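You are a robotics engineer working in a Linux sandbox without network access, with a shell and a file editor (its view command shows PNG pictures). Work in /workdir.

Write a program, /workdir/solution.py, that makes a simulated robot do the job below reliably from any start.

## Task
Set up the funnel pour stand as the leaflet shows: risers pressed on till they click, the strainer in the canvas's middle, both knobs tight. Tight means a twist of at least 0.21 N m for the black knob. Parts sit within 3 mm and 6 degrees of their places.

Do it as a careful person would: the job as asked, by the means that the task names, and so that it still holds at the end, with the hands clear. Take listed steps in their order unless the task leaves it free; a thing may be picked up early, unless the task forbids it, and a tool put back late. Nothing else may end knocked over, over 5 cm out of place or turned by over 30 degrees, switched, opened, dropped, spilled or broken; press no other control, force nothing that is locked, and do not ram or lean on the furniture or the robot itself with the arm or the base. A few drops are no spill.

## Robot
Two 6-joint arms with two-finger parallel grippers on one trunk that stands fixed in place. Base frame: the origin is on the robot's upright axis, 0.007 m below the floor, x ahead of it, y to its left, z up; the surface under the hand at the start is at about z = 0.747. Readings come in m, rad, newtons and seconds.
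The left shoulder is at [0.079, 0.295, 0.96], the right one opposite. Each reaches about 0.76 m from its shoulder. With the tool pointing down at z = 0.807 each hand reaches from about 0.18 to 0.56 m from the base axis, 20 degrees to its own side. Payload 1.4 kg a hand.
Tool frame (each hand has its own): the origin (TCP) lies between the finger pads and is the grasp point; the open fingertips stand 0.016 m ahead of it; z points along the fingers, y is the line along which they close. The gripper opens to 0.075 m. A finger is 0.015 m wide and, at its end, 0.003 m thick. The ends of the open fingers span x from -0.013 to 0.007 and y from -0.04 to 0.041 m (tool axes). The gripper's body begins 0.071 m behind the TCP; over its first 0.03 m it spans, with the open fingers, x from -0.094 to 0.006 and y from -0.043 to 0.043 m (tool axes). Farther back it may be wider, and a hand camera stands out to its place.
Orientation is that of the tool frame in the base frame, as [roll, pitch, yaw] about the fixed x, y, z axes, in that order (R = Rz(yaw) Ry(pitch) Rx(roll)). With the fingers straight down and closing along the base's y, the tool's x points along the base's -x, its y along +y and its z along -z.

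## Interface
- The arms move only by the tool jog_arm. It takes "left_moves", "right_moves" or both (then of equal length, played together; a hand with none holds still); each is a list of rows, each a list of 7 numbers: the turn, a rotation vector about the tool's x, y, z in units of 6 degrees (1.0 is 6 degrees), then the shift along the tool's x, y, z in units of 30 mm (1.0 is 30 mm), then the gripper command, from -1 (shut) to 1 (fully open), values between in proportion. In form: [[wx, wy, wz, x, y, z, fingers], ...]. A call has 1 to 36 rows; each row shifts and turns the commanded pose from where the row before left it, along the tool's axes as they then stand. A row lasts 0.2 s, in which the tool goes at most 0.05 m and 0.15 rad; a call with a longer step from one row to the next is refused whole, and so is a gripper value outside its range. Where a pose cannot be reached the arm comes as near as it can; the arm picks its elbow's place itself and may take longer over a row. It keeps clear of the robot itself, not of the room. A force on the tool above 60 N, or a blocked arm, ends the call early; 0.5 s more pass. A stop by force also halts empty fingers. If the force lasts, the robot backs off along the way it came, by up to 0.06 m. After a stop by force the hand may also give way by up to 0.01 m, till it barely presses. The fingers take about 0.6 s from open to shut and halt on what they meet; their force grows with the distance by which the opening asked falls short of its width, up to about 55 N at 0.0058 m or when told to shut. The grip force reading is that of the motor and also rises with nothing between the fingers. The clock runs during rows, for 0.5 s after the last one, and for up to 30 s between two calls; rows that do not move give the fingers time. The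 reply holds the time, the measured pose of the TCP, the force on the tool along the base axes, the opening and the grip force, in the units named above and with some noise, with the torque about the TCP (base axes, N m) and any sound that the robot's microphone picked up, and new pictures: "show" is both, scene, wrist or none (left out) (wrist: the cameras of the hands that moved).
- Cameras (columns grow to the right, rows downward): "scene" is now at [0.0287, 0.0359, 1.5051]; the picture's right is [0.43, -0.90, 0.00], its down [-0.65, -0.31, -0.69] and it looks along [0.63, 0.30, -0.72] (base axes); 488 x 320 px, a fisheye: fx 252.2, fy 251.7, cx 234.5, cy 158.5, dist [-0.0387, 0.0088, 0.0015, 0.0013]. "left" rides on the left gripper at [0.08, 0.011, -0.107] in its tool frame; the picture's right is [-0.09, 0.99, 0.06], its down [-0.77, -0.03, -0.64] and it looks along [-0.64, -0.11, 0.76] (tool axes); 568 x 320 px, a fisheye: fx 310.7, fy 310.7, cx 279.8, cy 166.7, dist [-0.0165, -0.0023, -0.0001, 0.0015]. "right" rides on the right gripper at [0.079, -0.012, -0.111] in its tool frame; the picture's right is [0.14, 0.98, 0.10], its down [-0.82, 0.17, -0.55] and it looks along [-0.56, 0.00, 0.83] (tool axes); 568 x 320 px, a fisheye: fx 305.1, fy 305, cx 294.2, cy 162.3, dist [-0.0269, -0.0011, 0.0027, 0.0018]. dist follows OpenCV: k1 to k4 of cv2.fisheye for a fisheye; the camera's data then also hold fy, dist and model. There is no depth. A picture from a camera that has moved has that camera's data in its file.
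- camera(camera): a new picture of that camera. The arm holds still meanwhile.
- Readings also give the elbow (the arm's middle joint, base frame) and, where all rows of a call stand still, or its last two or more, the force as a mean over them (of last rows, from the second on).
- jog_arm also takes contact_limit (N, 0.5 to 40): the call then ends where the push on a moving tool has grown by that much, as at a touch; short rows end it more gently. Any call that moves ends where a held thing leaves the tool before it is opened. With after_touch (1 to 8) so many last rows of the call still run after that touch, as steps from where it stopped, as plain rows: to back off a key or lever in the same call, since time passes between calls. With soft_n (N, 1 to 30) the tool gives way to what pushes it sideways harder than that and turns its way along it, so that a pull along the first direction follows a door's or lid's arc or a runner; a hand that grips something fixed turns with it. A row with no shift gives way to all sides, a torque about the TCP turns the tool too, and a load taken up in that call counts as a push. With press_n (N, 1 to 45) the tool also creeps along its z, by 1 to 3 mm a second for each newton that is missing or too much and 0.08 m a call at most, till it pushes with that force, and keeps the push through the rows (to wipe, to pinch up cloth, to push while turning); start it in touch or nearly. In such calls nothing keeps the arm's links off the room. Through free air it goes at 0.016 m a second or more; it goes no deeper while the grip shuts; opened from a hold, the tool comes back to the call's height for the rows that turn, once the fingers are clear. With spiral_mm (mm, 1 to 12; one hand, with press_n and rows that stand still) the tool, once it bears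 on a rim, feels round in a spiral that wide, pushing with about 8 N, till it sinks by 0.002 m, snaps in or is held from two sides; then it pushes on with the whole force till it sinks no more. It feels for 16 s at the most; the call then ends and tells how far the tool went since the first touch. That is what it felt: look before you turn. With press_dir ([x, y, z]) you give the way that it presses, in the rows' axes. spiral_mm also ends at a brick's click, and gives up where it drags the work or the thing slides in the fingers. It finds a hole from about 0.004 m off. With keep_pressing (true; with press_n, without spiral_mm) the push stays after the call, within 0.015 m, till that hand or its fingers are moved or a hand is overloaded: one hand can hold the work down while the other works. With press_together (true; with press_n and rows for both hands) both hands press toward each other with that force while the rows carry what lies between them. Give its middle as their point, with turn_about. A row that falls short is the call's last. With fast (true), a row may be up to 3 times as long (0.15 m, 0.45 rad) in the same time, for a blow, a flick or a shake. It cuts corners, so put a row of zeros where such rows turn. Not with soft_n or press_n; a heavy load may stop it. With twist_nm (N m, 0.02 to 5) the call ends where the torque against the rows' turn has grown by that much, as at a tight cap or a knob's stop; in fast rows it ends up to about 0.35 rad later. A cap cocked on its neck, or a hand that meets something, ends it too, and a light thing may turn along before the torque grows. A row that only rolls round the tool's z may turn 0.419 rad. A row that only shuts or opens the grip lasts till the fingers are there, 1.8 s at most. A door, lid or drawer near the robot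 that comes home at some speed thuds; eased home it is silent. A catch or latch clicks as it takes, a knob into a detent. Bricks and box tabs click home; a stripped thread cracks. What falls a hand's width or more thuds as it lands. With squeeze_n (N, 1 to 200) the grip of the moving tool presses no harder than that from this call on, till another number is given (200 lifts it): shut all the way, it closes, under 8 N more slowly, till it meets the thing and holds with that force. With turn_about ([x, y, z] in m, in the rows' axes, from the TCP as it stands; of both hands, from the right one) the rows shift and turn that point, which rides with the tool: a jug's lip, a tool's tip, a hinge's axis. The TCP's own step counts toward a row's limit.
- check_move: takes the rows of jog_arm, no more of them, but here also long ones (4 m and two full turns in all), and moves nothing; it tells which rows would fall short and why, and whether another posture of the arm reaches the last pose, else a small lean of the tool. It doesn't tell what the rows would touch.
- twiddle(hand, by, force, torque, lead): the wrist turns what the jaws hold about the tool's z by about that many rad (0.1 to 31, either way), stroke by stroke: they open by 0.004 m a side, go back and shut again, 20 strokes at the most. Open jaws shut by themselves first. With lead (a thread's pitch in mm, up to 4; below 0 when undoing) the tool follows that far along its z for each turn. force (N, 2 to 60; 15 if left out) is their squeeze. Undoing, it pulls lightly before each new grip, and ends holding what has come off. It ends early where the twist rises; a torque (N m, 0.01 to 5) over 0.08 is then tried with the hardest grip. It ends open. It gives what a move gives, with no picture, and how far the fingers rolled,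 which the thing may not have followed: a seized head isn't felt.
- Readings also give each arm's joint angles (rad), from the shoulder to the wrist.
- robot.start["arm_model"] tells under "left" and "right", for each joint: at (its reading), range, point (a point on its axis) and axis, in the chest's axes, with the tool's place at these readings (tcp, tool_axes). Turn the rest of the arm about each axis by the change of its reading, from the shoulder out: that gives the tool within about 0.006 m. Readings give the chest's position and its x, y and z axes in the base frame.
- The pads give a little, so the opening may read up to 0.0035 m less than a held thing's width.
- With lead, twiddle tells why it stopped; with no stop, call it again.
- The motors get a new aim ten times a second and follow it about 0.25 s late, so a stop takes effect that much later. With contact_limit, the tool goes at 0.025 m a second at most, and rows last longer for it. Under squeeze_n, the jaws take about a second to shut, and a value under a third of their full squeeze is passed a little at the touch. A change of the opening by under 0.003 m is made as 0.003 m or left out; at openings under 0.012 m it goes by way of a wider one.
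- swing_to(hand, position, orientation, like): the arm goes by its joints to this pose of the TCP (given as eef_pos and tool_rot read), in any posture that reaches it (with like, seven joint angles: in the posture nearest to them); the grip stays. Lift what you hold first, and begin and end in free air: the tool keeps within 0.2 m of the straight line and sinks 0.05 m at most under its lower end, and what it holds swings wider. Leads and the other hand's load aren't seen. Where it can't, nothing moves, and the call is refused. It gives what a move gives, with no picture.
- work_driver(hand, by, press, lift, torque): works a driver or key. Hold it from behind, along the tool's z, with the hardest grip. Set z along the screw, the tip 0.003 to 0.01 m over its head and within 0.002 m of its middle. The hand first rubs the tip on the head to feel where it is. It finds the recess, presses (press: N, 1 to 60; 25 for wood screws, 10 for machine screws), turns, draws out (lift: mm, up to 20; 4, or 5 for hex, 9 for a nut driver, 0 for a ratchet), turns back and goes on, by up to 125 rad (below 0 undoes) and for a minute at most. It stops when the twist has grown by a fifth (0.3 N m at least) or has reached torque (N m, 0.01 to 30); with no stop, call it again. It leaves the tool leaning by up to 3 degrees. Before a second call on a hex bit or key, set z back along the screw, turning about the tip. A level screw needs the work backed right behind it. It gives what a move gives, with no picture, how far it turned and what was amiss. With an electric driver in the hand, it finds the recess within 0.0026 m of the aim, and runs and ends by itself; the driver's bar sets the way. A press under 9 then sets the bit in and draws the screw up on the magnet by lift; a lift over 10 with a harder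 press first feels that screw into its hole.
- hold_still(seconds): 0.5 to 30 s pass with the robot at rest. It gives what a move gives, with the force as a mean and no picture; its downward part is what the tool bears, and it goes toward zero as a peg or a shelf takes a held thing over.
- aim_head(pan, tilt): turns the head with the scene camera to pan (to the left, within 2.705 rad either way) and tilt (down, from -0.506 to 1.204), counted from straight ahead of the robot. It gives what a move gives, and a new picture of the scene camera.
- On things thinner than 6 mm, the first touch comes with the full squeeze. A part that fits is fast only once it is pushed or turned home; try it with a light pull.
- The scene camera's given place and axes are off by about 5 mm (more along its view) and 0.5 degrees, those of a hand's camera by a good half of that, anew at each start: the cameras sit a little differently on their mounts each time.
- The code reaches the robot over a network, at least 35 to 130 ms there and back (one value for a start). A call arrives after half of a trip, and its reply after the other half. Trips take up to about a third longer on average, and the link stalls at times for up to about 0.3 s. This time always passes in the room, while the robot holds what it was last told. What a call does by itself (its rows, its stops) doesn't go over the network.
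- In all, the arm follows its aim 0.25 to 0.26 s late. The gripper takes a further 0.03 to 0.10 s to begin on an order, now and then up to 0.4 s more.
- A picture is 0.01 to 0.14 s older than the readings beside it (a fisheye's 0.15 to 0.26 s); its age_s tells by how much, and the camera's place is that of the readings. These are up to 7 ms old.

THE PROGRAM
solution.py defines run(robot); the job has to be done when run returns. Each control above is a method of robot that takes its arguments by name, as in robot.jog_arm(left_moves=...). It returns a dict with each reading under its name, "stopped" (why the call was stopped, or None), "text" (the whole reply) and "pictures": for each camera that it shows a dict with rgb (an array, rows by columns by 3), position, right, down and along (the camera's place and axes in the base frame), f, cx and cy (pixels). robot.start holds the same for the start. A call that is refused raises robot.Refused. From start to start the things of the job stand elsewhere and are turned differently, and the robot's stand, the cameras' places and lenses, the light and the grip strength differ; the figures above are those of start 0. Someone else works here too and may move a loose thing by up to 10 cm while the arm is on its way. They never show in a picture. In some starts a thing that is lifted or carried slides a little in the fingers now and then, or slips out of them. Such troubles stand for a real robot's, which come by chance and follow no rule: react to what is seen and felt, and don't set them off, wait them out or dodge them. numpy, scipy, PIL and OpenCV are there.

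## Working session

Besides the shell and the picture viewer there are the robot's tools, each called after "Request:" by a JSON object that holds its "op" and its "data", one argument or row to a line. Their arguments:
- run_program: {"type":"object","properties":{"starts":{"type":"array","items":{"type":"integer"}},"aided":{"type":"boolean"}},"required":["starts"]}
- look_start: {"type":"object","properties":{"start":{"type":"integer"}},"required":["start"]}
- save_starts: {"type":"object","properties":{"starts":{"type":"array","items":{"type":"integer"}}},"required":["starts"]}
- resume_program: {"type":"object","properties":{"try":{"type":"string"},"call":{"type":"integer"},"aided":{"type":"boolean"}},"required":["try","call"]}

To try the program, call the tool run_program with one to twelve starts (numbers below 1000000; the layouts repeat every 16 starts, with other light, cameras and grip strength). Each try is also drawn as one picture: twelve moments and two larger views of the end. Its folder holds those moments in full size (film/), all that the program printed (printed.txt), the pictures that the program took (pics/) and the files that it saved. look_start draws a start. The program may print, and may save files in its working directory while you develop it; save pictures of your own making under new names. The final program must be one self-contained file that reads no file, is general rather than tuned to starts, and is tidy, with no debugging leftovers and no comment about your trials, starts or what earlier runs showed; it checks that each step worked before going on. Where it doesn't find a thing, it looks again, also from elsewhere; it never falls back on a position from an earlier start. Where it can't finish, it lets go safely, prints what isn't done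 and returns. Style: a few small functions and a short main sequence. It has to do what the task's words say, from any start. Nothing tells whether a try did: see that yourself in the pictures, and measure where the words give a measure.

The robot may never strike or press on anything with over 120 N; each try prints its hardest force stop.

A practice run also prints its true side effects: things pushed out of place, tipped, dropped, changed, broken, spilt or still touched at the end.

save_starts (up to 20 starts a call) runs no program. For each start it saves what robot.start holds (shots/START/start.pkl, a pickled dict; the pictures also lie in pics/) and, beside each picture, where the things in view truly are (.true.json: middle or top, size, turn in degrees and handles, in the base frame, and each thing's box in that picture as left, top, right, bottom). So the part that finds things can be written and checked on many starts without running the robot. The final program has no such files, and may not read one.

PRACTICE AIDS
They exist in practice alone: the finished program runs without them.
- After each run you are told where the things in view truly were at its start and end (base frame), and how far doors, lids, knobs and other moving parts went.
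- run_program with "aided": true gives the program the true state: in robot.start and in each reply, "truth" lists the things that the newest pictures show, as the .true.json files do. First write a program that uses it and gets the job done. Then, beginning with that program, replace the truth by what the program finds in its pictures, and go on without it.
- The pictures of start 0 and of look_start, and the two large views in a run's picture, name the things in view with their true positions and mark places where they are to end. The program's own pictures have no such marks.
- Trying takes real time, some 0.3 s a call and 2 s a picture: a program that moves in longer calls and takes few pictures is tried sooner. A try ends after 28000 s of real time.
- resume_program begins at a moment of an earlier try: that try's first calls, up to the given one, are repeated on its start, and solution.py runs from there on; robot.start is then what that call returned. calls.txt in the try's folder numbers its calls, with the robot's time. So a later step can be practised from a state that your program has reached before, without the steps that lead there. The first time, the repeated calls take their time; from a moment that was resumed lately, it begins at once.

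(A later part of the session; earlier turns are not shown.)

```bash
cd /workdir; wc -l src/*.py; cat src/a_geom.py src/d_arm.py
```

```text
  185 src/a_geom.py
  227 src/b_view.py
  159 src/c_models.py
  245 src/d_arm.py
  261 src/e_bench.py
   97 src/f_plan.py
  212 src/g_hands.py
  188 src/h_steps.py
   80 src/i_main.py
 1654 total
import itertools
from contextlib import suppress
from functools import partial

import cv2
import numpy as np
from scipy.ndimage import maximum_filter
from scipy.optimize import least_squares
from scipy.spatial import ConvexHull
from scipy.spatial.transform import Rotation

cv2.setNumThreads(1)
MM, DEG = 0.001, np.pi / 180
X, Y, Z = np.eye(3)
norm, inv = np.linalg.norm, np.linalg.inv


# ---------------------------------------------------------------- poses

def unit(v):
    return v / np.maximum(norm(v, axis=-1, keepdims=True), 1e-12)


def shift(*offset):
    T = np.eye(4)
    T[:3, 3] = np.ravel(offset)
    return T


def turn(rotvec):
    T = np.eye(4)
    T[:3, :3] = cv2.Rodrigues(np.asarray(rotvec, float))[0]
    return T


def spin(axis, angles):
    """Turns about one axis, for one angle or an array of them."""
    K = np.zeros((4, 4))
    K[:3, :3] = np.cross(np.eye(3), axis)
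    angles = np.asarray(angles)[..., None, None]
    return np.eye(4) + np.sin(angles) * K + (1 - np.cos(angles)) * (K @ K)


def rotvec(T):
    R = T[:3, :3]
    if np.trace(R) > 2.9999:
        return np.array([R[2, 1] - R[1, 2], R[0, 2] - R[2, 0], R[1, 0] - R[0, 1]]) / 2
    return cv2.Rodrigues(np.ascontiguousarray(R))[0].ravel()


def frame(x, y, z, origin=(0, 0, 0)):
    return np.vstack([np.column_stack([x, y, z, origin]), [0, 0, 0, 1]])


def apply(T, points):
    return points @ np.swapaxes(T[..., :3, :3], -1, -2) + (T[:3, 3] if T.ndim == 2 else T[..., None, :3, 3])


def nudged(T, step):
    """T shifted by step[:3] and turned about its own origin by step[3:], both in the outer axes."""
    out = turn(step[3:]) @ T
    out[:3, 3] = T[:3, 3] + step[:3]
    return out


def gap(A, B):
    """The step that nudges A onto B."""
    return np.concatenate([B[:3, 3] - A[:3, 3], rotvec(B[:3, :3] @ A[:3, :3].T)])


def nearest(poses, T):
    return poses[norm(poses - T, axis=(1, 2)).argmin()]


def heading(T):
    """The turn about the vertical that a nearly upright pose has."""
    return spin(Z, np.arctan2(T[1, 0], T[0, 0]))


def angle(a, b):
    return np.arccos(np.clip(unit(a) @ unit(b), -1, 1))


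# ---------------------------------------------------------------- shapes (given in mm)

def box(x, y, z):
    """Corners of a box; each argument is a (low, high) pair or a half width."""
    spans = [(-s, s) if np.isscalar(s) else s for s in (x, y, z)]
    return np.array(list(itertools.product(*spans)), float)


def ring(radius, z, x=0.0, y=0.0, sides=24):
    a = (np.arange(sides) + 0.5) * 2 * np.pi / sides
    return np.column_stack([x + radius * np.cos(a), y + radius * np.sin(a), np.full(sides, z)])


def hole(radius, z, facing=Z, **where):
    rim = ring(radius, z, **where)
    return np.vstack([rim, rim[:1]]), facing


def lathe(*profile, **where):
    return np.vstack([ring(radius, z, **where) for radius, z in profile])


class Shape:
    """A union of convex pieces. Marks are lines (points, outward normal) on it, which count `bold` times; open shells hide nothing."""

    def __init__(self, pieces, marks=(), shells=(), step=4.0, bold=1):
        self.pieces, self.marks, self.planes, edges = pieces, marks, [], []
        for points in [*pieces, *shells]:
            hull = ConvexHull(points)
            self.planes.append(np.unique(hull.equations.round(4), axis=0) * [1, 1, 1, MM])
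            normals = hull.equations[:, :3]
            for face, (corners, others) in enumerate(zip(hull.simplices, hull.neighbors)):
                for k, other in enumerate(others):
                    if other > face and normals[face] @ normals[other] < 0.99999:
                        a, b = points[np.delete(corners, k)]
                        edges.append((a, b, normals[face], normals[other], normals[face] @ normals[other] < 0.6))
        del self.planes[len(pieces):]
        for line, normal in marks:
            edges += [(a, b, normal, normal, True) for a, b in zip(line, line[1:])]
        rows = []
        for a, b, first, second, sharp in edges:
            n = int(np.ceil(norm(b - a) / step - 0.01))
            rows += [[*(a + (b - a) * (i + 0.5) / n) * MM, *(b - a) / n * MM, *first, *second, sharp] for i in range(n)]
        self.points, self.tangents, self.first, self.second, sharp = np.hsplit(np.array(rows), [3, 6, 9, 12])
        self.sharp = sharp[:, 0] > 0
        self.tangents[(self.first == self.second).all(axis=1)] *= bold
        self.corners = np.vstack([*pieces, *shells, *(line for line, _ in marks)]) * MM
        self.centre = (self.corners.max(axis=0) + self.corners.min(axis=0)) / 2
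        self.half = np.ptp(self.corners, axis=0) / 2
        self.radius = norm(self.corners - self.centre, axis=1).max()

    def distance(self, points):
        """Roughly how far each point lies outside."""
        return np.min([(points @ p[:, :3].T + p[:, 3]).max(axis=1) for p in self.planes], axis=0)

    def bottom(self, pose):
        return apply(pose, self.corners)[:, 2].min()

    def hides(self, points, eye, grow=-0.3 * MM):
        out = np.zeros(len(points), bool)
        near = norm(np.cross(unit(points - eye), self.centre - eye), axis=1) < self.radius + 2 * MM
        for p in self.planes if near.any() else ():
            rate = (eye - points[near]) @ p[:, :3].T + 1e-12
            t = (grow - points[near] @ p[:, :3].T - p[:, 3]) / rate
            out[near] |= np.where(rate < 0, t, 0).max(axis=1, initial=0) < np.where(rate > 0, t, 1).min(axis=1, initial=1)
        return out

    def facing(self, eye):
        first, second = (((eye - self.points) * n).sum(axis=1) > 0 for n in (self.first, self.second))
        return np.flatnonzero((first != second) | (self.sharp & first))

    def outline(self, eye):
        """Indices of the edge samples that show from a place."""
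        index = self.facing(eye)
        return index[~self.hides(self.points[index], eye)]


def hidden(obstacles, points, eye):
    """Which points the obstacles (shape, pose) hide from a place."""
    out = np.zeros(len(points), bool)
    for shape, pose in obstacles:
        back = inv(pose)
        out[~out] = shape.hides(apply(back, points[~out]), apply(back, eye), 1.0 * MM)
    return out


def distance(obstacles, points, reach):
    """How far points lie from the nearest obstacle, up to reach."""
    room = np.full(points.shape[:-1], reach)
    x, y, z = np.ascontiguousarray(np.moveaxis(points, -1, 0))
    for shape, pose in obstacles:
        centre, half = apply(pose, shape.centre), abs(pose[:3, :3]) @ shape.half
        near = (abs(x - centre[0]) - half[0] < room) & (abs(y - centre[1]) - half[1] < room) & (z - centre[2] - half[2] < room)
        room[near] = np.minimum(room[near], shape.distance(apply(inv(pose), points[near])))
    return room


def joined(parts, shells=()):
    """One shape made of several (shape, pose)."""
    pieces = [apply(pose, piece * MM) / MM for shape, pose in parts for piece in shape.pieces]
    marks = [(apply(pose, line * MM) / MM, pose[:3, :3] @ normal) for shape, pose in parts for line, normal in shape.marks]
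    return Shape(pieces, marks, shells)


# ---------------------------------------------------------------- the arms

OPEN = 0.075
FRICTION = np.array([6.5, 6, 7, 9, 11, 11]) / 1000  # rad by which a joint's command leads before it moves
LOAD_FRICTION, DROOP = np.array([(0, 46, 32, 60, 60, 0), (0, 10, 27, 0, 0, 0)]) / 1000  # the same, per metre of gravity's lever
PLAY = np.array([3.5, 2.1, 0.6, 1.4, 2.5, 1.5]) / 1000  # rad by which a motor leads its link
STIFFNESS = np.array([80, 80, 80, 10, 10, 10])  # N m per rad of lead
FINENESS = np.array([10, 10, 10, 1, 1, 1])  # of the tool's readings, against those of the joints
NEAR = np.array([0.8 * MM, 0.8 * MM, 2.2 * MM, 0.025, 0.025, 0.012])  # how far off the tool counts as there
LONGEST_LEAD = 0.228  # by which the commanded pose may lie off the tool
RAISES = np.array([(0, -0.1, 0, 0.1, 0, 0), (0, 0, -0.12, 0.12, 0, 0)])  # the hand is lifted by the shoulder or by the elbow
OUTLOOKS = np.array([spin(Z, yaw * DEG) @ spin(X, lean * DEG) @ spin(Y, tilt * DEG) @ DOWN
                     for yaw in range(0, 360, 15) for tilt in range(-30, 46, 15) for lean in range(-60, 61, 20)])


class Failure(Exception):
    """The job can't be finished."""


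class Trouble(Failure):
    """A step didn't work; the part's job starts over from a fresh look."""


class Arm:
    """One arm. Joint angles q are as its motors read them; tool poses are where the tool truly is."""

    def __init__(self, robot, name, bench):
        self.robot, self.name, self.bench = robot, name, bench
        self.side = 1 if name == "right" else -1
        self.error, self.q, self.clicked, self.held, self.hold = np.zeros(9), np.zeros(6), False, None, None
        self.note(robot.start)
        self.aim, self.opening, self.view = self.motors, OPEN, View(robot.start["pictures"][name])
        self.parked = joint_angles(self.side, shift(0.16, -0.54 * self.side, 1.0) @ spin(Z, -1.1 * self.side) @ DOWN)
        self.mount = self.given_mount = inv(self.reading) @ self.view.pose

    def note(self, reply):
        self.reply, self.width = reply, reply[self.name + "_gripper_width"]
        self.clicked |= "snap" in reply["text"]
        roll, pitch, yaw = reply[self.name + "_tool_rot"]
        self.reading = shift(reply[self.name + "_eef_pos"]) @ spin(Z, yaw) @ spin(Y, pitch) @ spin(X, roll)
        coarse = np.delete(reply[self.name + "_joint angles"], 2)
        slope = self.levers(coarse, (0, 0, 0)) * FINENESS
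        self.motors = coarse + np.linalg.solve(slope @ slope.T + np.eye(6), slope @ (gap(links(self.side, coarse)[2], self.reading) * FINENESS))
        self.q = self.q.clip(self.motors - PLAY, self.motors + PLAY)
        if self.held:
            self.held.pose = self.tool @ self.hold

    def frames(self, q):
        return [shift(self.error[6:]) @ link for link in links(self.side, q + self.error[:6])]

    def joints(self, tool):
        return joint_angles(self.side, shift(-self.error[6:]) @ tool) - self.error[:6]

    @property
    def tool(self):
        return self.frames(self.q)[2]

    @property
    def body(self):
        return hand_blockers(self.tool, self.width) + list(zip(LINKS, self.frames(self.q)))

    @property
    def other(self):
        return self.bench.arms[self.side > 0]

    @property
    def away(self):
        return abs(self.q - self.parked).max() < 0.2

    def levers(self, q, point=(-0.044, 0, -0.12)):
        """How a point in the tool's frame (by default the hand's middle) shifts and turns with each joint."""
        *moved, still = links(self.side, q + 1e-5 * np.eye(7, 6))[2] @ shift(point)
        return np.array([gap(still, pose) for pose in moved]) / 1e-5

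    def drag(self, q):
        """The leads that the joints need against friction and against gravity."""
        lever = self.levers(q)[:, 2]
        load = self.held.kind.weight * self.levers(q, apply(self.hold, self.held.kind.shape.centre))[:, 2] if self.held else 0
        return FRICTION + LOAD_FRICTION * abs(lever), DROOP * lever + load / STIFFNESS

    def room(self, q, opening, reach, obstacles, load=np.zeros((0, 4))):
        """The clearance, up to reach, and the radius of each of the arm's balls at joint angles q."""
        forearm, wrist, tool = self.frames(q)
        half = np.multiply.outer(opening, shift(Y / 2) - np.eye(4))
        groups = ((tool, HAND_BALLS), (tool + tool @ half, FINGER_BALLS), (tool - tool @ half, FINGER_BALLS * [1, -1, 1, 1]),
                  (wrist, WRIST_BALLS), (forearm, FOREARM_BALLS), (tool, load))
        centres = np.concatenate([apply(pose, balls[:, :3]) for pose, balls in groups], axis=1)
        radii = np.concatenate([balls[:, 3] for _, balls in groups])
        return np.minimum(distance(obstacles, centres, radii + reach), centres[..., 2] - self.bench.table) - radii, radii

    def effort(self, tools, opening, ignore=None):
        """A cost for each tool pose; infinite where it is out of reach or in something's way."""
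        q = self.joints(tools)
        cost = strain(q)
        fine = np.isfinite(cost)
        if fine.any():
            room, radii = self.room(q[fine], np.broadcast_to(opening, cost.shape)[fine], 0.02, self.bench.obstacles(ignore))
            tight = np.maximum(1 - room / np.minimum(2 * MM + 1.2 * radii, 0.02), 0)
            cost[fine] += np.where(tight.max(axis=1) < 0.96, 4 * tight.max(axis=1) ** 3 + 0.5 * (tight ** 2).sum(axis=1), np.inf)
        return cost

    def jog(self, aims, openings=None, **options):
        """Sends the commanded pose through these joint angles, one row each."""
        poses, openings = links(self.side, np.array([self.aim, *aims]))[2], openings or [self.opening] * len(aims)
        rows = [np.r_[rotvec(step) / (6 * DEG), step[:3, 3] / 0.03, 2 * opening / OPEN - 1].round(9).tolist()
                for step, opening in zip(inv(poses[:-1]) @ poses[1:], openings)]
        self.aim, self.opening = aims[-1], openings[-1]
        for first in range(0, len(rows), 36):
            self.note(self.robot.jog_arm(**{self.name + "_moves": rows[first:first + 36]}, show="none", **options))
            if self.reply["stopped"]:
                why = self.reply["stopped"]
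                self.relax()
                raise Trouble(why)
        if "out of reach" in self.reply["text"]:
            self.relax()
        return self.reply

    def relax(self):
        """Puts the commanded pose where the tool is."""
        self.aim = self.motors
        self.note(self.robot.swing_to(hand=self.name, position=self.reading[:3, 3].tolist(), like=np.insert(self.q, 2, 0).tolist(),
                                      orientation=Rotation.from_matrix(self.reading[:3, :3]).as_euler("xyz").tolist()))

    def follow(self, path, pace=0.035, **options):
        """Moves through joint angles, at pace metres a row, with each joint's command leading by its friction and load."""
        aims, here = [self.aim], self.q
        friction, sag = self.drag(here)
        lead = (self.aim - here - sag).clip(-friction - 0.035, friction + 0.035) / friction
        for goal in path:
            sense = np.sign(goal - here) * (abs(goal - here) > 0.0012)
            lead += sense * np.maximum(1 - sense * lead, 0) * np.where(sense * lead > 0.5, 0.4, 1)
            lead[2] *= 1 if sense[2] else 0.5
            for q in np.linspace(here, goal, 2 + int(abs(goal - here).max() / 0.05)):
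                friction, sag = self.drag(q)
                aims.append(q + lead * friction + sag)
            here = goal
        aims, self.q = np.array(aims), [self.q, *path][-2]
        poses = links(self.side, aims)[2]
        steps = np.array([gap(a, b) for a, b in zip(poses, poses[1:])])
        along = np.r_[0, np.cumsum(np.maximum(norm(steps[:, :3], axis=1) / pace, norm(steps[:, 3:], axis=1) / min(0.13, 10 * pace)) + 1e-9)]
        marks = along[-1] - np.r_[np.arange(1.0, along[-1])[::-1], 0.4, 0.1, 0, 0]
        return self.jog(np.column_stack([np.interp(marks, along, joint) for joint in aims.T]), **options)

    def move(self, tool, pace=0.02, **options):
        """Moves the tool in a straight line."""
        step = gap(self.tool, tool)
        parts = np.linspace(0, 1, 2 + int(norm(step[:3]) / 0.03 + norm(step[3:]) / 0.2))[1:]
        return self.follow([self.joints(nudged(self.tool, step * part)) for part in parts], pace, **options)

    def travel(self, goal):
        """Goes to joint angles by a low way that keeps well clear of everything."""
        load, obstacles = np.zeros((0, 4)), self.bench.obstacles(self.held) + self.other.body
        if self.held:
            points = self.held.kind.shape.points
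            load = np.insert(apply(self.hold, points[::1 + len(points) // 60]), 3, 2 * MM, axis=1)
        least, best = np.inf, None
        for (up, down), rise in itertools.product(sorted(itertools.product((0, 1, 2, 3, 5, 7), repeat=2), key=sum), RAISES):
            if 0.02 * (up + down) < least:
                vias = [(q + k * rise).clip(JOINT_LOW + 0.04, JOINT_HIGH - 0.04) for q, k in ((self.q, up), (goal, down)) if k]
                path = [self.q, *vias, goal]
                q = np.vstack([np.linspace(a, b, 2 + int(abs(b - a).max() / 0.03))[1:] for a, b in zip(path, path[1:])])
                room = self.room(q, max(self.width, self.opening), 0.05, obstacles, load)[0].min(axis=1)
                cost = 0.02 * (up + down) + np.exp(-room[:-1] / 0.007).sum()
                if cost < least: ROOM[0] = (up, down, room.min(), room.argmin(), len(room))
                least, best = min((least, best), (cost, path[1:]), key=lambda way: way[0])
        if least > 1.5: log("TIGHT", least, ROOM[0])
        self.follow(best)
        self.relax()

    def trim(self, tool, near=NEAR):
        """A small move. The big joints go in jerks, so the wrist stands in for them where it can. Tells whether the tool was there already."""
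        point = apply(self.hold, self.held.kind.foot) if self.held else 0.01 * Z
        miss, slope = gap(self.tool @ shift(point), tool @ shift(point)) / near, self.levers(self.q, point) / near
        if abs(miss).max() < 1:
            return True
        for used in (0, 0, 0), (0, 1, 0), (0, 1, 1), (1, 0, 0), (1, 1, 0):
            weighted = slope * np.r_[used, 1, 1, 1][:, None] * [3, 3, 1, 1, 1, 1]
            step = np.linalg.lstsq(weighted.T, miss * [3, 3, 1, 1, 1, 1], rcond=1e-4)[0]
            if abs(miss - step @ slope).max() < 0.9 and abs(step).max() < 0.08:
                self.follow([self.q + step], 0.02)
                break
        else:
            used = (1, 1, 1)
            self.move(tool)
        log("    trim", used, miss * near * 1000, gap(self.tool @ shift(point), tool @ shift(point))[:3] * 1000, (self.aim - self.q - self.drag(self.q)[1]) / self.drag(self.q)[0])
        return False

    def settle(self, tool, near=NEAR):
        return any(self.trim(tool, near) for _ in range(9))

    def touch(self, tool, below):
        """Lowers the tool toward a pose, and so far below it, till it bears on something. Returns its height over the pose."""
        heights = [np.inf] * 3
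        for _ in range(40):
            heights.append(self.tool[2, 3] - tool[2, 3])
            friction, sag = self.drag(self.q)
            load = (self.aim - self.q - sag - 1.7 * friction)[1]
            if heights[-1] < -below or load > (-0.002 if heights[-4] - heights[-1] < 1.5 * MM else 0.01):
                break
            self.trim(shift((heights[-1] - 4 * MM) * Z) @ tool, NEAR * [1, 1, 0.5, 2, 2, 2])
        return heights[-1]

    def push(self, base, force=0.0):
        """Pushes the held part down, from joint angles base. Far out, the arm only finds the force by leaning outward too."""
        for slant in np.arange(0, 0.5, 0.02):
            aim = base + self.levers(base, self.hold[:3, 3])[:, :3] @ (slant * self.outward(self.reading[:3, 3]) - Z) * force / STIFFNESS
            if norm(gap(self.reading, links(self.side, aim)[2])[:3]) < LONGEST_LEAD:
                break
        if force: log("  slant", slant)
        return self.jog([*np.linspace(self.aim, aim, 2 + int(abs(aim - self.aim).max() / 0.03))[1:], aim])

    def outward(self, point):
        return unit((point - [0.06, -0.3 * self.side, 0]) * [1, 1, 0])

    def grip(self, opening, squeeze=200):
        """Sets the fingers. The joints' leads are taken off, lest the arm creep on meanwhile."""
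        self.jog([self.motors + self.drag(self.q)[1]] * 2, [self.opening, min(opening, OPEN)], squeeze_n=squeeze)

    def look(self):
        """A picture from the hand's camera; it also tells how a held part sits in the fingers."""
        view = View(self.robot.camera(camera=self.name)["pictures"][self.name])
        if self.held and self.held.kind is not CANVAS:
            kind, view.pose, view.blockers = self.held.kind, self.mount, hand_blockers(np.eye(4), self.width)
            hold, score = track(view, kind.shape, self.hold, kind.play, 20)
            if score < 0.5:
                slid, other = track(view, kind.shape, self.hold, kind.play, 20, (0, 0, 0.007, 0, 2.5 * kind.play[4], 0))
                hold = slid if other > score + 0.1 else hold
            log("hold", score, gap(self.hold, hold) * 1000)
            self.hold, self.held.pose = hold, self.tool @ hold
        view.pose, view.blockers = self.tool @ self.mount, hand_blockers(self.tool, self.width) + self.other.body
        return view

    def outlooks(self, point, far, slant=0.0, across=0 * Z):
        """Joint angles from which the camera sees a point beyond the fingertips, with a cost for each, the best first."""
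        sight = unit(0.03 * Z - self.mount[:3, 3])
        tools = np.concatenate([shift(point) @ OUTLOOKS @ shift(-self.mount[:3, 3] - k * far * sight) for k in (1, 1.3, 1.7)])
        q, sights = self.joints(tools), tools[:, :3, :3] @ sight
        cost = np.repeat([0, 0.8, 2], len(OUTLOOKS)) + 0.15 * abs(q - self.q).max(axis=1)
        cost += (2 + 16 * slant) * (np.arccos(-sights[:, 2]) - slant) ** 2 + 8 * (sights @ across) ** 4
        best = np.argsort(cost + strain(q))[:600]
        cost = cost[best] + self.effort(shift(-0.02 * Z) @ tools[best], OPEN) / 2 + strain(q[best]) / 2
        order = np.argsort(cost)[:np.isfinite(cost).sum()]
        return q[best][order], cost[order]
```

```bash
cd /workdir; cat src/e_bench.py src/f_plan.py
```

```text
# ---------------------------------------------------------------- the bench

FOUND, SURE = 0.32, 0.45  # the lowest scores that count as a sighting, and as a sure one
FLOORS = {PAN: PAN_FLOOR * MM, CANVAS: 17 * MM}


class Thing:
    def __init__(self, name, kind, colour):
        self.name, self.kind, self.colour = name, kind, colour
        self.pose = self.origin = None
        self.seen = self.placed = self.perched = self.badly_held = False

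    @property
    def centre(self):
        return apply(self.pose, self.kind.shape.centre)


class Bench:
    """The table, what is on it and the two arms that work there."""

    def __init__(self, robot):
        self.robot, self.table, self.top, self.head_error = robot, 0.74, None, np.eye(4)
        self.things = [Thing(*entry) for entry in KIT]
        self.pan, = self.named("drip pan")
        self.setbacks = 0
        self.arms = [Arm(robot, name, self) for name in ("right", "left")]

    @property
    def holder(self):
        return next((arm for arm in self.arms if arm.held), None)

    @property
    def placed(self):
        return [thing for thing in self.things if thing.placed]

    def stand(self, *shells):
        """The pan's fittings and all that is placed on them, as one shape."""
        return joined([(thing.kind.detail, inv(self.pan.pose) @ thing.pose) for thing in self.placed], shells)

    def named(self, name):
        return [thing for thing in self.things if thing.name == name]

    def obstacles(self, *ignored):
        return [(TRUNK, UPRIGHT)] + [(t.kind.body, t.pose) for t in self.things if t not in ignored and t.pose is not None]

    def cover(self, *ignored):
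        return self.obstacles(*ignored, *self.named("support"))

    def move(self, thing, pose):
        """Notes a thing's new pose; the pan and what is placed on it go together."""
        if thing.placed:
            step = pose @ inv(thing.pose)
            for other in self.things:
                other.pose = step @ other.pose if other.placed else other.pose
        thing.pose = pose

    def level(self, point):
        """The height of what lies under a point: the table, the pan's floor or the canvas on its risers."""
        floors = [t.pose[2, 3] + FLOORS[t.kind] for t in self.things if t.placed and t.kind in FLOORS
                  and (abs(apply(inv(t.pose), point)[:2]) < t.kind.shape.half[:2]).all()]
        return max(floors, default=self.table)

    def search(self, view, thing, middle, span):
        view.others = self.cover(thing)
        level = self.table if max(span) > 0.15 else self.level(middle)
        score, pose = search(view, thing, np.r_[middle[:2], level], span)
        if pose is not None:
            pose = stud_first(view, thing, pose)
            pose[2, 3] += max(level - thing.kind.shape.bottom(pose), 0)
        return score, pose

    def use(self, arm):
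        """Gets every other arm out of the way."""
        for other in self.arms:
            if other is not arm and not other.away:
                other.travel(other.parked)
        return arm

    def look_down(self, y):
        """The head's picture of the table around a line straight ahead, y to the left."""
        view = View(self.robot.aim_head(pan=1.8 * y, tilt=1.0)["pictures"]["scene"])
        view.pose, view.blockers = self.head_error @ view.pose, [(TRUNK, shift(-0.012 * X)), *self.arms[0].body, *self.arms[1].body]
        return view

    def look_at(self, point, far, choice=0):
        """A hand's picture of a point; each choice looks from another side."""
        options = [(cost + 2 * arm.away, arm, q)
                   for arm in self.arms for q, cost in zip(*arm.outlooks(point, far, (0.4, 0.55, 0.1)[choice]))]
        if not options:
            raise Trouble("no hand can look there")
        for _ in range(choice + 1):
            _, arm, q = min(options, key=lambda option: option[0])
            options = [option for option in options if option[1] is not arm or norm(option[2] - q) > 1.0] or options
        arm.opening = arm.opening if arm.held else OPEN
        self.use(arm).travel(q)
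        return arm.look()


def survey(bench, things):
    """Finds things with the head's camera."""
    bench.use(None)
    views = {y: bench.look_down(y) for y in (0.25, -0.25)}
    for thing in things:
        x, depth = (0.78, 0.15) if thing.kind is LEAFLET else (0.49, 0.32)
        found = [(*bench.search(view, thing, (x, y), (depth, 0.32)), view) for y, view in views.items()]
        score, pose, view = max(found, key=lambda entry: entry[0])
        if thing is bench.pan:
            stripe = np.linspace((-0.05, -0.093, 0.018), (0.05, -0.093, 0.018), 9)
            pose = max(pose, pose @ spin(Z, np.pi), key=lambda p: tint(view.sample(view.rgb, view.project(apply(p, stripe))))[:, 0].mean())
        bench.move(thing, pose)
        log("survey", thing.name, score, thing.centre, thing.pose[:3, 2])
    return views


def survey_stand(bench):
    """Looks with the head whether the stand has been moved, and if so, where to."""
    bench.use(None)
    last, shape = shift(*bench.pan.pose[:2, 3], bench.table) @ heading(bench.pan.pose), bench.stand(PAN_RIM)
    view = bench.look_down(last[1, 3])
    view.others = bench.cover(*bench.placed)
    guesses = [pose for _, pose in sweep(view, shape, last @ spin(Z, np.arange(-45, 46, 3) * DEG), (0.12, 0.12), lambda points: 1 + 0 * points[..., 0])]
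    pose, score = max((track(view, shape, guess, RESTING, 6) for guess in (last, *guesses)), key=lambda found: found[1])
    moved = score > FOUND and norm(gap(last, pose) * [1, 1, 0, 0, 0, 0.15]) > 0.012
    log("stand", score, track(view, shape, last, RESTING, 6)[1], gap(last, pose) * 1000, moved)
    bench.move(bench.pan, shift(*pose[:2, 3], bench.table) @ heading(pose) if moved else last)
    return moved


def review(bench, view, thing):
    """Brings the poses of a thing's loose neighbours up to date."""
    for other in bench.things:
        if other.pose is not None and not other.placed and other is not thing and other.kind is not TRESTLE:
            if other.kind.body.distance(apply(inv(other.pose), thing.centre[None]))[0] < 0.1 + thing.kind.shape.radius / 2:
                if other.kind is LEAFLET:
                    view.others = bench.cover(other)
                    pose, score = track(view, LEAFLET.shape, other.pose, RESTING[:5] + [0.02], 20, (0.015, 0.015, 0, 0, 0, 0))
                elif view.shows(other.centre[None]).all():
                    score, pose = bench.search(view, other, other.centre, [0.06 if other.kind is FUNNEL else 0.025] * 2)
                else:
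                    continue
                log("  review", other.name, score, pose is not None and (apply(pose, other.kind.shape.centre) - other.centre) * 1000)
                if score > FOUND + 0.05:
                    other.pose, other.seen = pose, True


def hunt(bench, thing):
    """Looks the table over with the hands' cameras, and takes what is most like the thing."""
    last = bench.pan.centre if thing.pose is None else thing.centre
    spots = [np.array([x, bench.pan.centre[1] + y, bench.table]) for x in (0.34, 0.62) for y in (-0.42, -0.22, 0, 0.28)]
    best = 0.0
    for spot in sorted(spots, key=lambda spot: norm(spot - last)):
        score, pose = bench.search(bench.look_at(spot, 0.32), thing, spot, (0.17, 0.17))
        log("hunt", thing.name, spot, score, pose is not None and pose[:3, 3])
        if score > best:
            best, thing.pose = max((best, thing.pose), (score - 0.05 * (norm(pose[:3, 3] - last) > 0.15), pose), key=lambda found: found[0])
        if best > SURE:
            break


def locate(bench, thing, rounds=3):
    """Finds a loose thing from close by; where it is gone, looks for it all over. Tells whether it is found."""
    for attempt in range(rounds):
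        if attempt or thing.pose is None:
            hunt(bench, thing)
        for choice in range(3):
            before = thing.centre
            view = bench.look_at(before, 0.2 + 0.6 * thing.kind.shape.radius, choice)
            review(bench, view, thing)
            score, pose = bench.search(view, thing, before, (0.025, 0.025))
            if score < SURE:
                score, pose = max((score, pose), bench.search(view, thing, before, (0.12, 0.12)), key=lambda found: found[0])
            log("locate", thing.name, score, pose is not None and ((apply(pose, thing.kind.shape.centre) - before) * 1000, pose[:3, 2]))
            if score > FOUND:
                thing.pose = pose
                if norm(thing.centre - before) < 0.035 and (score > SURE - 0.03 * choice or attempt):
                    return True
            elif choice:
                break
    thing.pose = None
    return False


def sight_pan(bench, view):
    guess, slack = bench.pan.pose, [0.02] * 3 + [0.1] * 3
    rough = max((fit([view], PAN.shape, move @ guess, slack, widths=(8, 5, 2.5, 1.3))
                 for move in slide(view, PAN.shape, guess, 44, 3)), key=lambda found: found[1])
    return fit([view], PAN_DETAIL, rough[0], slack, widths=(3, 2, 1.3))


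def calibrate(bench):
    """Finds each arm's joint errors, its camera's seat and the pan's pose from pictures of the pan."""
    first, sightings = bench.pan.pose, []
    spread = np.r_[0.008, 0.008, 0.008, 0.01, np.tile([0.015, 0.015, 0.012, 0.05, 0.03, 0.06, 0.007, 0.007, 0.007], 2)]

    def misfit(x):
        values = x * spread
        bench.pan.pose = nudged(first, np.r_[values[:3], 0, 0, values[3]])
        bench.arms[0].error, bench.arms[1].error = values[4:13], values[13:]
        return np.concatenate([x] + [weight @ gap(arm.frames(q)[2] @ arm.mount @ seen, bench.pan.pose) for arm, q, seen, weight in sightings])

    x = np.zeros(len(spread))
    for arm in bench.arms:
        choices, cost = bench.use(arm).outlooks(bench.pan.centre, 0.29)
        apart, views = np.full(len(choices), 2.0), []
        while len(views) < 8 and sum(s[0] is arm for s in sightings) < 5:
            goal = choices[np.argmax(apart - 0.3 * cost)]
            apart = np.minimum(apart, norm(choices - goal, axis=1))
            arm.travel(goal)
            view = arm.look()
            pose, score, info = sight_pan(bench, view)
            if score > 0.45:
                noise = 4 * inv(info + np.eye(6)) + np.diag([0.8 * MM] * 3 + [0.3 * DEG] * 3) ** 2
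                sightings.append((arm, arm.q, inv(view.pose) @ pose, np.linalg.cholesky(inv(noise)).T))
            log("sight", arm.name, score, gap(pose, bench.pan.pose) * 1000)
            view.pose, view.blockers = arm.given_mount, []
            views.append(view)
            seat = fit(views, finger_outline(OPEN), np.eye(4), [0.003] * 3 + [0.004] * 3, widths=(12, 8, 5, 2.5, 1.3))[0]
            arm.mount = inv(seat) @ arm.given_mount
            x = least_squares(misfit, x).x
            misfit(x)
            bench.table = bench.pan.pose[2, 3]
        if sum(s[0] is arm for s in sightings) < 3:
            return False
    log("calibrated", x, misfit(x)[len(x):].std(), bench.pan.pose[:3, 3])
    return True


def take_stock(bench):
    """Finds everything, and ties arms and cameras to the pan, which has to lie still meanwhile."""
    for _ in range(4):
        for thing in bench.things:
            thing.pose = None
        survey(bench, bench.things)
        seen = bench.pan.pose
        if calibrate(bench):
            known = bench.pan.pose
            survey(bench, [bench.pan])
            if norm(gap(seen, bench.pan.pose)[:2]) < 0.012:
                break
    else:
        raise Trouble("the hands' cameras don't find the drip pan")
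    bench.head_error = shift(gap(seen, known)[:3])
    for thing in bench.things:
        thing.pose = bench.head_error @ thing.pose
        thing.pose[2, 3] = bench.table + min(thing.kind.rests, key=lambda rest: abs(rest[2, 2] - thing.pose[2, 2]))[2, 3]
    bench.pan.pose, bench.pan.seen, bench.pan.placed = known, True, True
    for thing in bench.things:
        if not thing.seen and thing.kind.grips is not None:
            locate(bench, thing, 2)
    for name, kind in ("canvas", REST), ("bridge", TRESTLE):
        part, = bench.named(name)
        if part.pose is None:
            raise Trouble("the %s isn't to be found" % name)
        bench.things.append(Thing("support", kind, WOOD))
        bench.things[-1].pose = part.pose @ inv(part.kind.rests[0])
    sides = ConvexHull([t.centre[:2] for t in bench.things if t.pose is not None]).equations
    spots = np.mgrid[0.2:0.7:0.02, -0.6:0.6:0.02, 1:2].reshape(3, -1).T
    spots = spots[(spots @ sides.T).max(axis=1) < 0] * [1, 1, bench.table]
    bench.top = spots[BRIDGE.shape.distance(apply(inv(part.pose), spots)) > 0.045, :2]


# ---------------------------------------------------------------- choosing how to hold and pass a part

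BACK, LIFT = 0.04, 0.04
PASS_COST = 6.0
STROKE = np.pi / 4  # by which a hand must be able to go round a knob
PINCHES = np.concatenate([spin(Z, yaw * DEG) @ grips([(0, 0, 4)], np.arange(-60, 61, 2.5), depth)
                          for yaw in range(0, 360, 10) for depth in (11, 14)])
RAKES = np.array([spin(Z, yaw * DEG) @ spin(Y, tilt * DEG) @ DOWN @ spin(Z, roll * DEG) @ shift(-0.016 * Z)
                  for yaw in range(-16, 17, 4) for tilt in range(-70, -20, 2) for roll in range(-90, 91, 10)])
SIGHT_LINE = np.linspace((0.06, 0, -0.11), (0.016, 0, -0.022), 5)  # from the camera to a part, as the hand comes near


def handholds(arm, thing, pose, turns, grips, upright=2.0, swing=0.0):
    """For each grip on a thing at a pose: the lowest cost over the thing's turns, and that tool pose."""
    tools = pose @ turns[:, None] @ grips
    cost = upright * (1 + tools[..., 2, 2]) + 8 * tools[..., 2, 1] ** 2 + 40 * (1 - turns[:, None, 2, 2])
    cost[(tools[..., 2, 2] > 0.01) | (tools[..., 2, :] @ [-0.04, 0, -0.08, 1] < arm.bench.table + 0.03)] = np.inf
    opening = np.broadcast_to(np.minimum(thing.kind.width(grips) + thing.kind.spare, OPEN), cost.shape)
    swung = [pose @ (turns @ spin(Z, -part * swing))[:, None] @ grips for part in (0.5, 1.1) if swing]
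    for moved in tools, tools @ shift(-BACK * Z), shift(LIFT * Z) @ tools, *swung:
        fine = np.isfinite(cost)
        cost[fine] += arm.effort(moved[fine], opening[fine], thing) * (1 if moved is tools else 0.4)
    fine = np.isfinite(cost)
    cost[fine] += 6 * (distance(arm.bench.cover(thing), apply(tools[fine], SIGHT_LINE), 0.01).min(axis=1) < 5 * MM)
    return cost.min(axis=0), tools[cost.argmin(axis=0), np.arange(len(grips))]


def blindness(kind, grips):
    """A cost for grips with which the hand's camera doesn't look down on the upright part's foot."""
    x, _, z = (apply(inv(grips), kind.foot[None])[:, 0] - [0.08, 0, -0.11]).T
    aside = np.maximum(abs(np.arctan2(-x, z) - 35 * DEG) - 15 * DEG, 0)
    flat = np.maximum(np.arccos(grips[:, 2, :3] @ [0.57, 0, -0.82]) - 42 * DEG, 0)
    return np.where(aside < 12 * DEG, 50 * aside ** 2 + 25 * flat ** 3, np.inf)


def awkwardness(bench, thing):
    if thing.pose is None:
        return np.inf
    return min(handholds(arm, thing, thing.pose, thing.kind.spins, thing.kind.grips)[0].min() for arm in bench.arms)


def pinches(bench, thing):
    """The handiest of all fingertip grips on a thing, for when no proper grip reaches it."""
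    places = apply(thing.pose, np.outer([0.012, 0.065, 0.115], Z)) if thing.kind is POST else [thing.centre]
    tips = np.concatenate([inv(thing.pose) @ shift(place) @ PINCHES for place in places])
    tips = tips[thing.kind.width(tips) < thing.kind.width(tips).min() + 0.012]
    cost = np.minimum(*(handholds(arm, thing, thing.pose, UPRIGHT[None], tips)[0] for arm in bench.arms))
    return tips[np.argsort(cost)[:min(5, (cost < 35).sum())]]


def free_spots(bench, thing):
    """Resting poses for a thing on clear parts of the table, well apart."""
    shape, spots = thing.kind.shape, np.insert(bench.top, 2, bench.table + 0.01, axis=1)
    worth = distance(bench.obstacles(thing), spots, shape.radius + 0.05) - 0.1 * abs(spots[:, 0] - 0.4) - 0.03 * abs(spots[:, 1])
    ways = [spin(Z, yaw * DEG) @ rest for rest in thing.kind.steady for yaw in range(0, 30 if rest is UPRIGHT else 360, 30)]
    poses = []
    for _ in range(12):
        spot = spots[worth.argmax()] - 0.01 * Z
        worth[norm(spots - spot, axis=1) < 0.07] = -np.inf
        poses += [shift(spot) @ way for way in ways]
    poses = np.reshape(poses, (-1, 4, 4))
    return poses[distance(bench.obstacles(thing), apply(poses, shape.points[::5]), 0.02).min(axis=1) > 0.016]


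def plan(bench, thing, goal):
    """The first leg of the easiest way to the goal: arm, grip, the tool's pose for it, the thing's next pose and whether that is the goal."""
    def both(poses, turns, **options):
        found = [handholds(arm, thing, pose, turns, grips, **options) for pose in poses for arm in bench.arms]
        return [np.reshape(x, (len(poses), 2, *x[0].shape)) for x in zip(*found)]

    kind, holder = thing.kind, bench.holder
    extra = [inv(holder.hold)] if holder else pinches(bench, thing) if thing.badly_held else []
    grips = np.array([*kind.grips, *extra])
    (take,), (grasps,) = both(thing.pose[None], kind.spins)
    take += bench.setbacks * np.random.default_rng(bench.setbacks).random(take.shape)  # a retry takes another grip
    if holder:
        take[:], take[bench.arms.index(holder), -1] = np.inf, 0
    put, tools = both(goal[None], kind.spins, upright=60.0 if kind is RISER else 2.0, swing=STROKE * (kind is KNOB))
    put += blindness(kind, grips)
    if thing.badly_held:
        put[..., len(kind.grips):] = np.inf
    spots = free_spots(bench, thing)
    if (take + put).min() > take.min() + put.min() + PASS_COST and len(spots):
        retake, (drop, drop_tools) = both(spots, kind.spins)[0], both(spots, kind.drops)
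        retake[..., len(kind.grips):] = np.inf
        tools = np.concatenate([tools, drop_tools])
        for _ in range(3):
            onward = (retake + put.min(axis=0)).min(axis=(1, 2), keepdims=True)
            put = np.concatenate([put[:1], drop + onward + PASS_COST])
    spot, arm, grip = np.unravel_index((take + put).argmin(), put.shape)
    log("plan", thing.name, "take", take.min(axis=1), "put", put[0].min(axis=1), "total", (take + put).min(), "spot", spot, "arm", arm, "grip", grip,
        take[arm, grip], grasps[arm, grip][:3, 2], tools[spot, arm, grip][:3, 2], tools[spot, arm, grip][:3, 3])
    if not np.isfinite((take + put).min()):
        raise Trouble("no hand can bring the %s to its place" % thing.name)
    return bench.arms[arm], grips[grip], grasps[arm, grip], tools[spot, arm, grip] @ inv(grips[grip]), spot == 0
```

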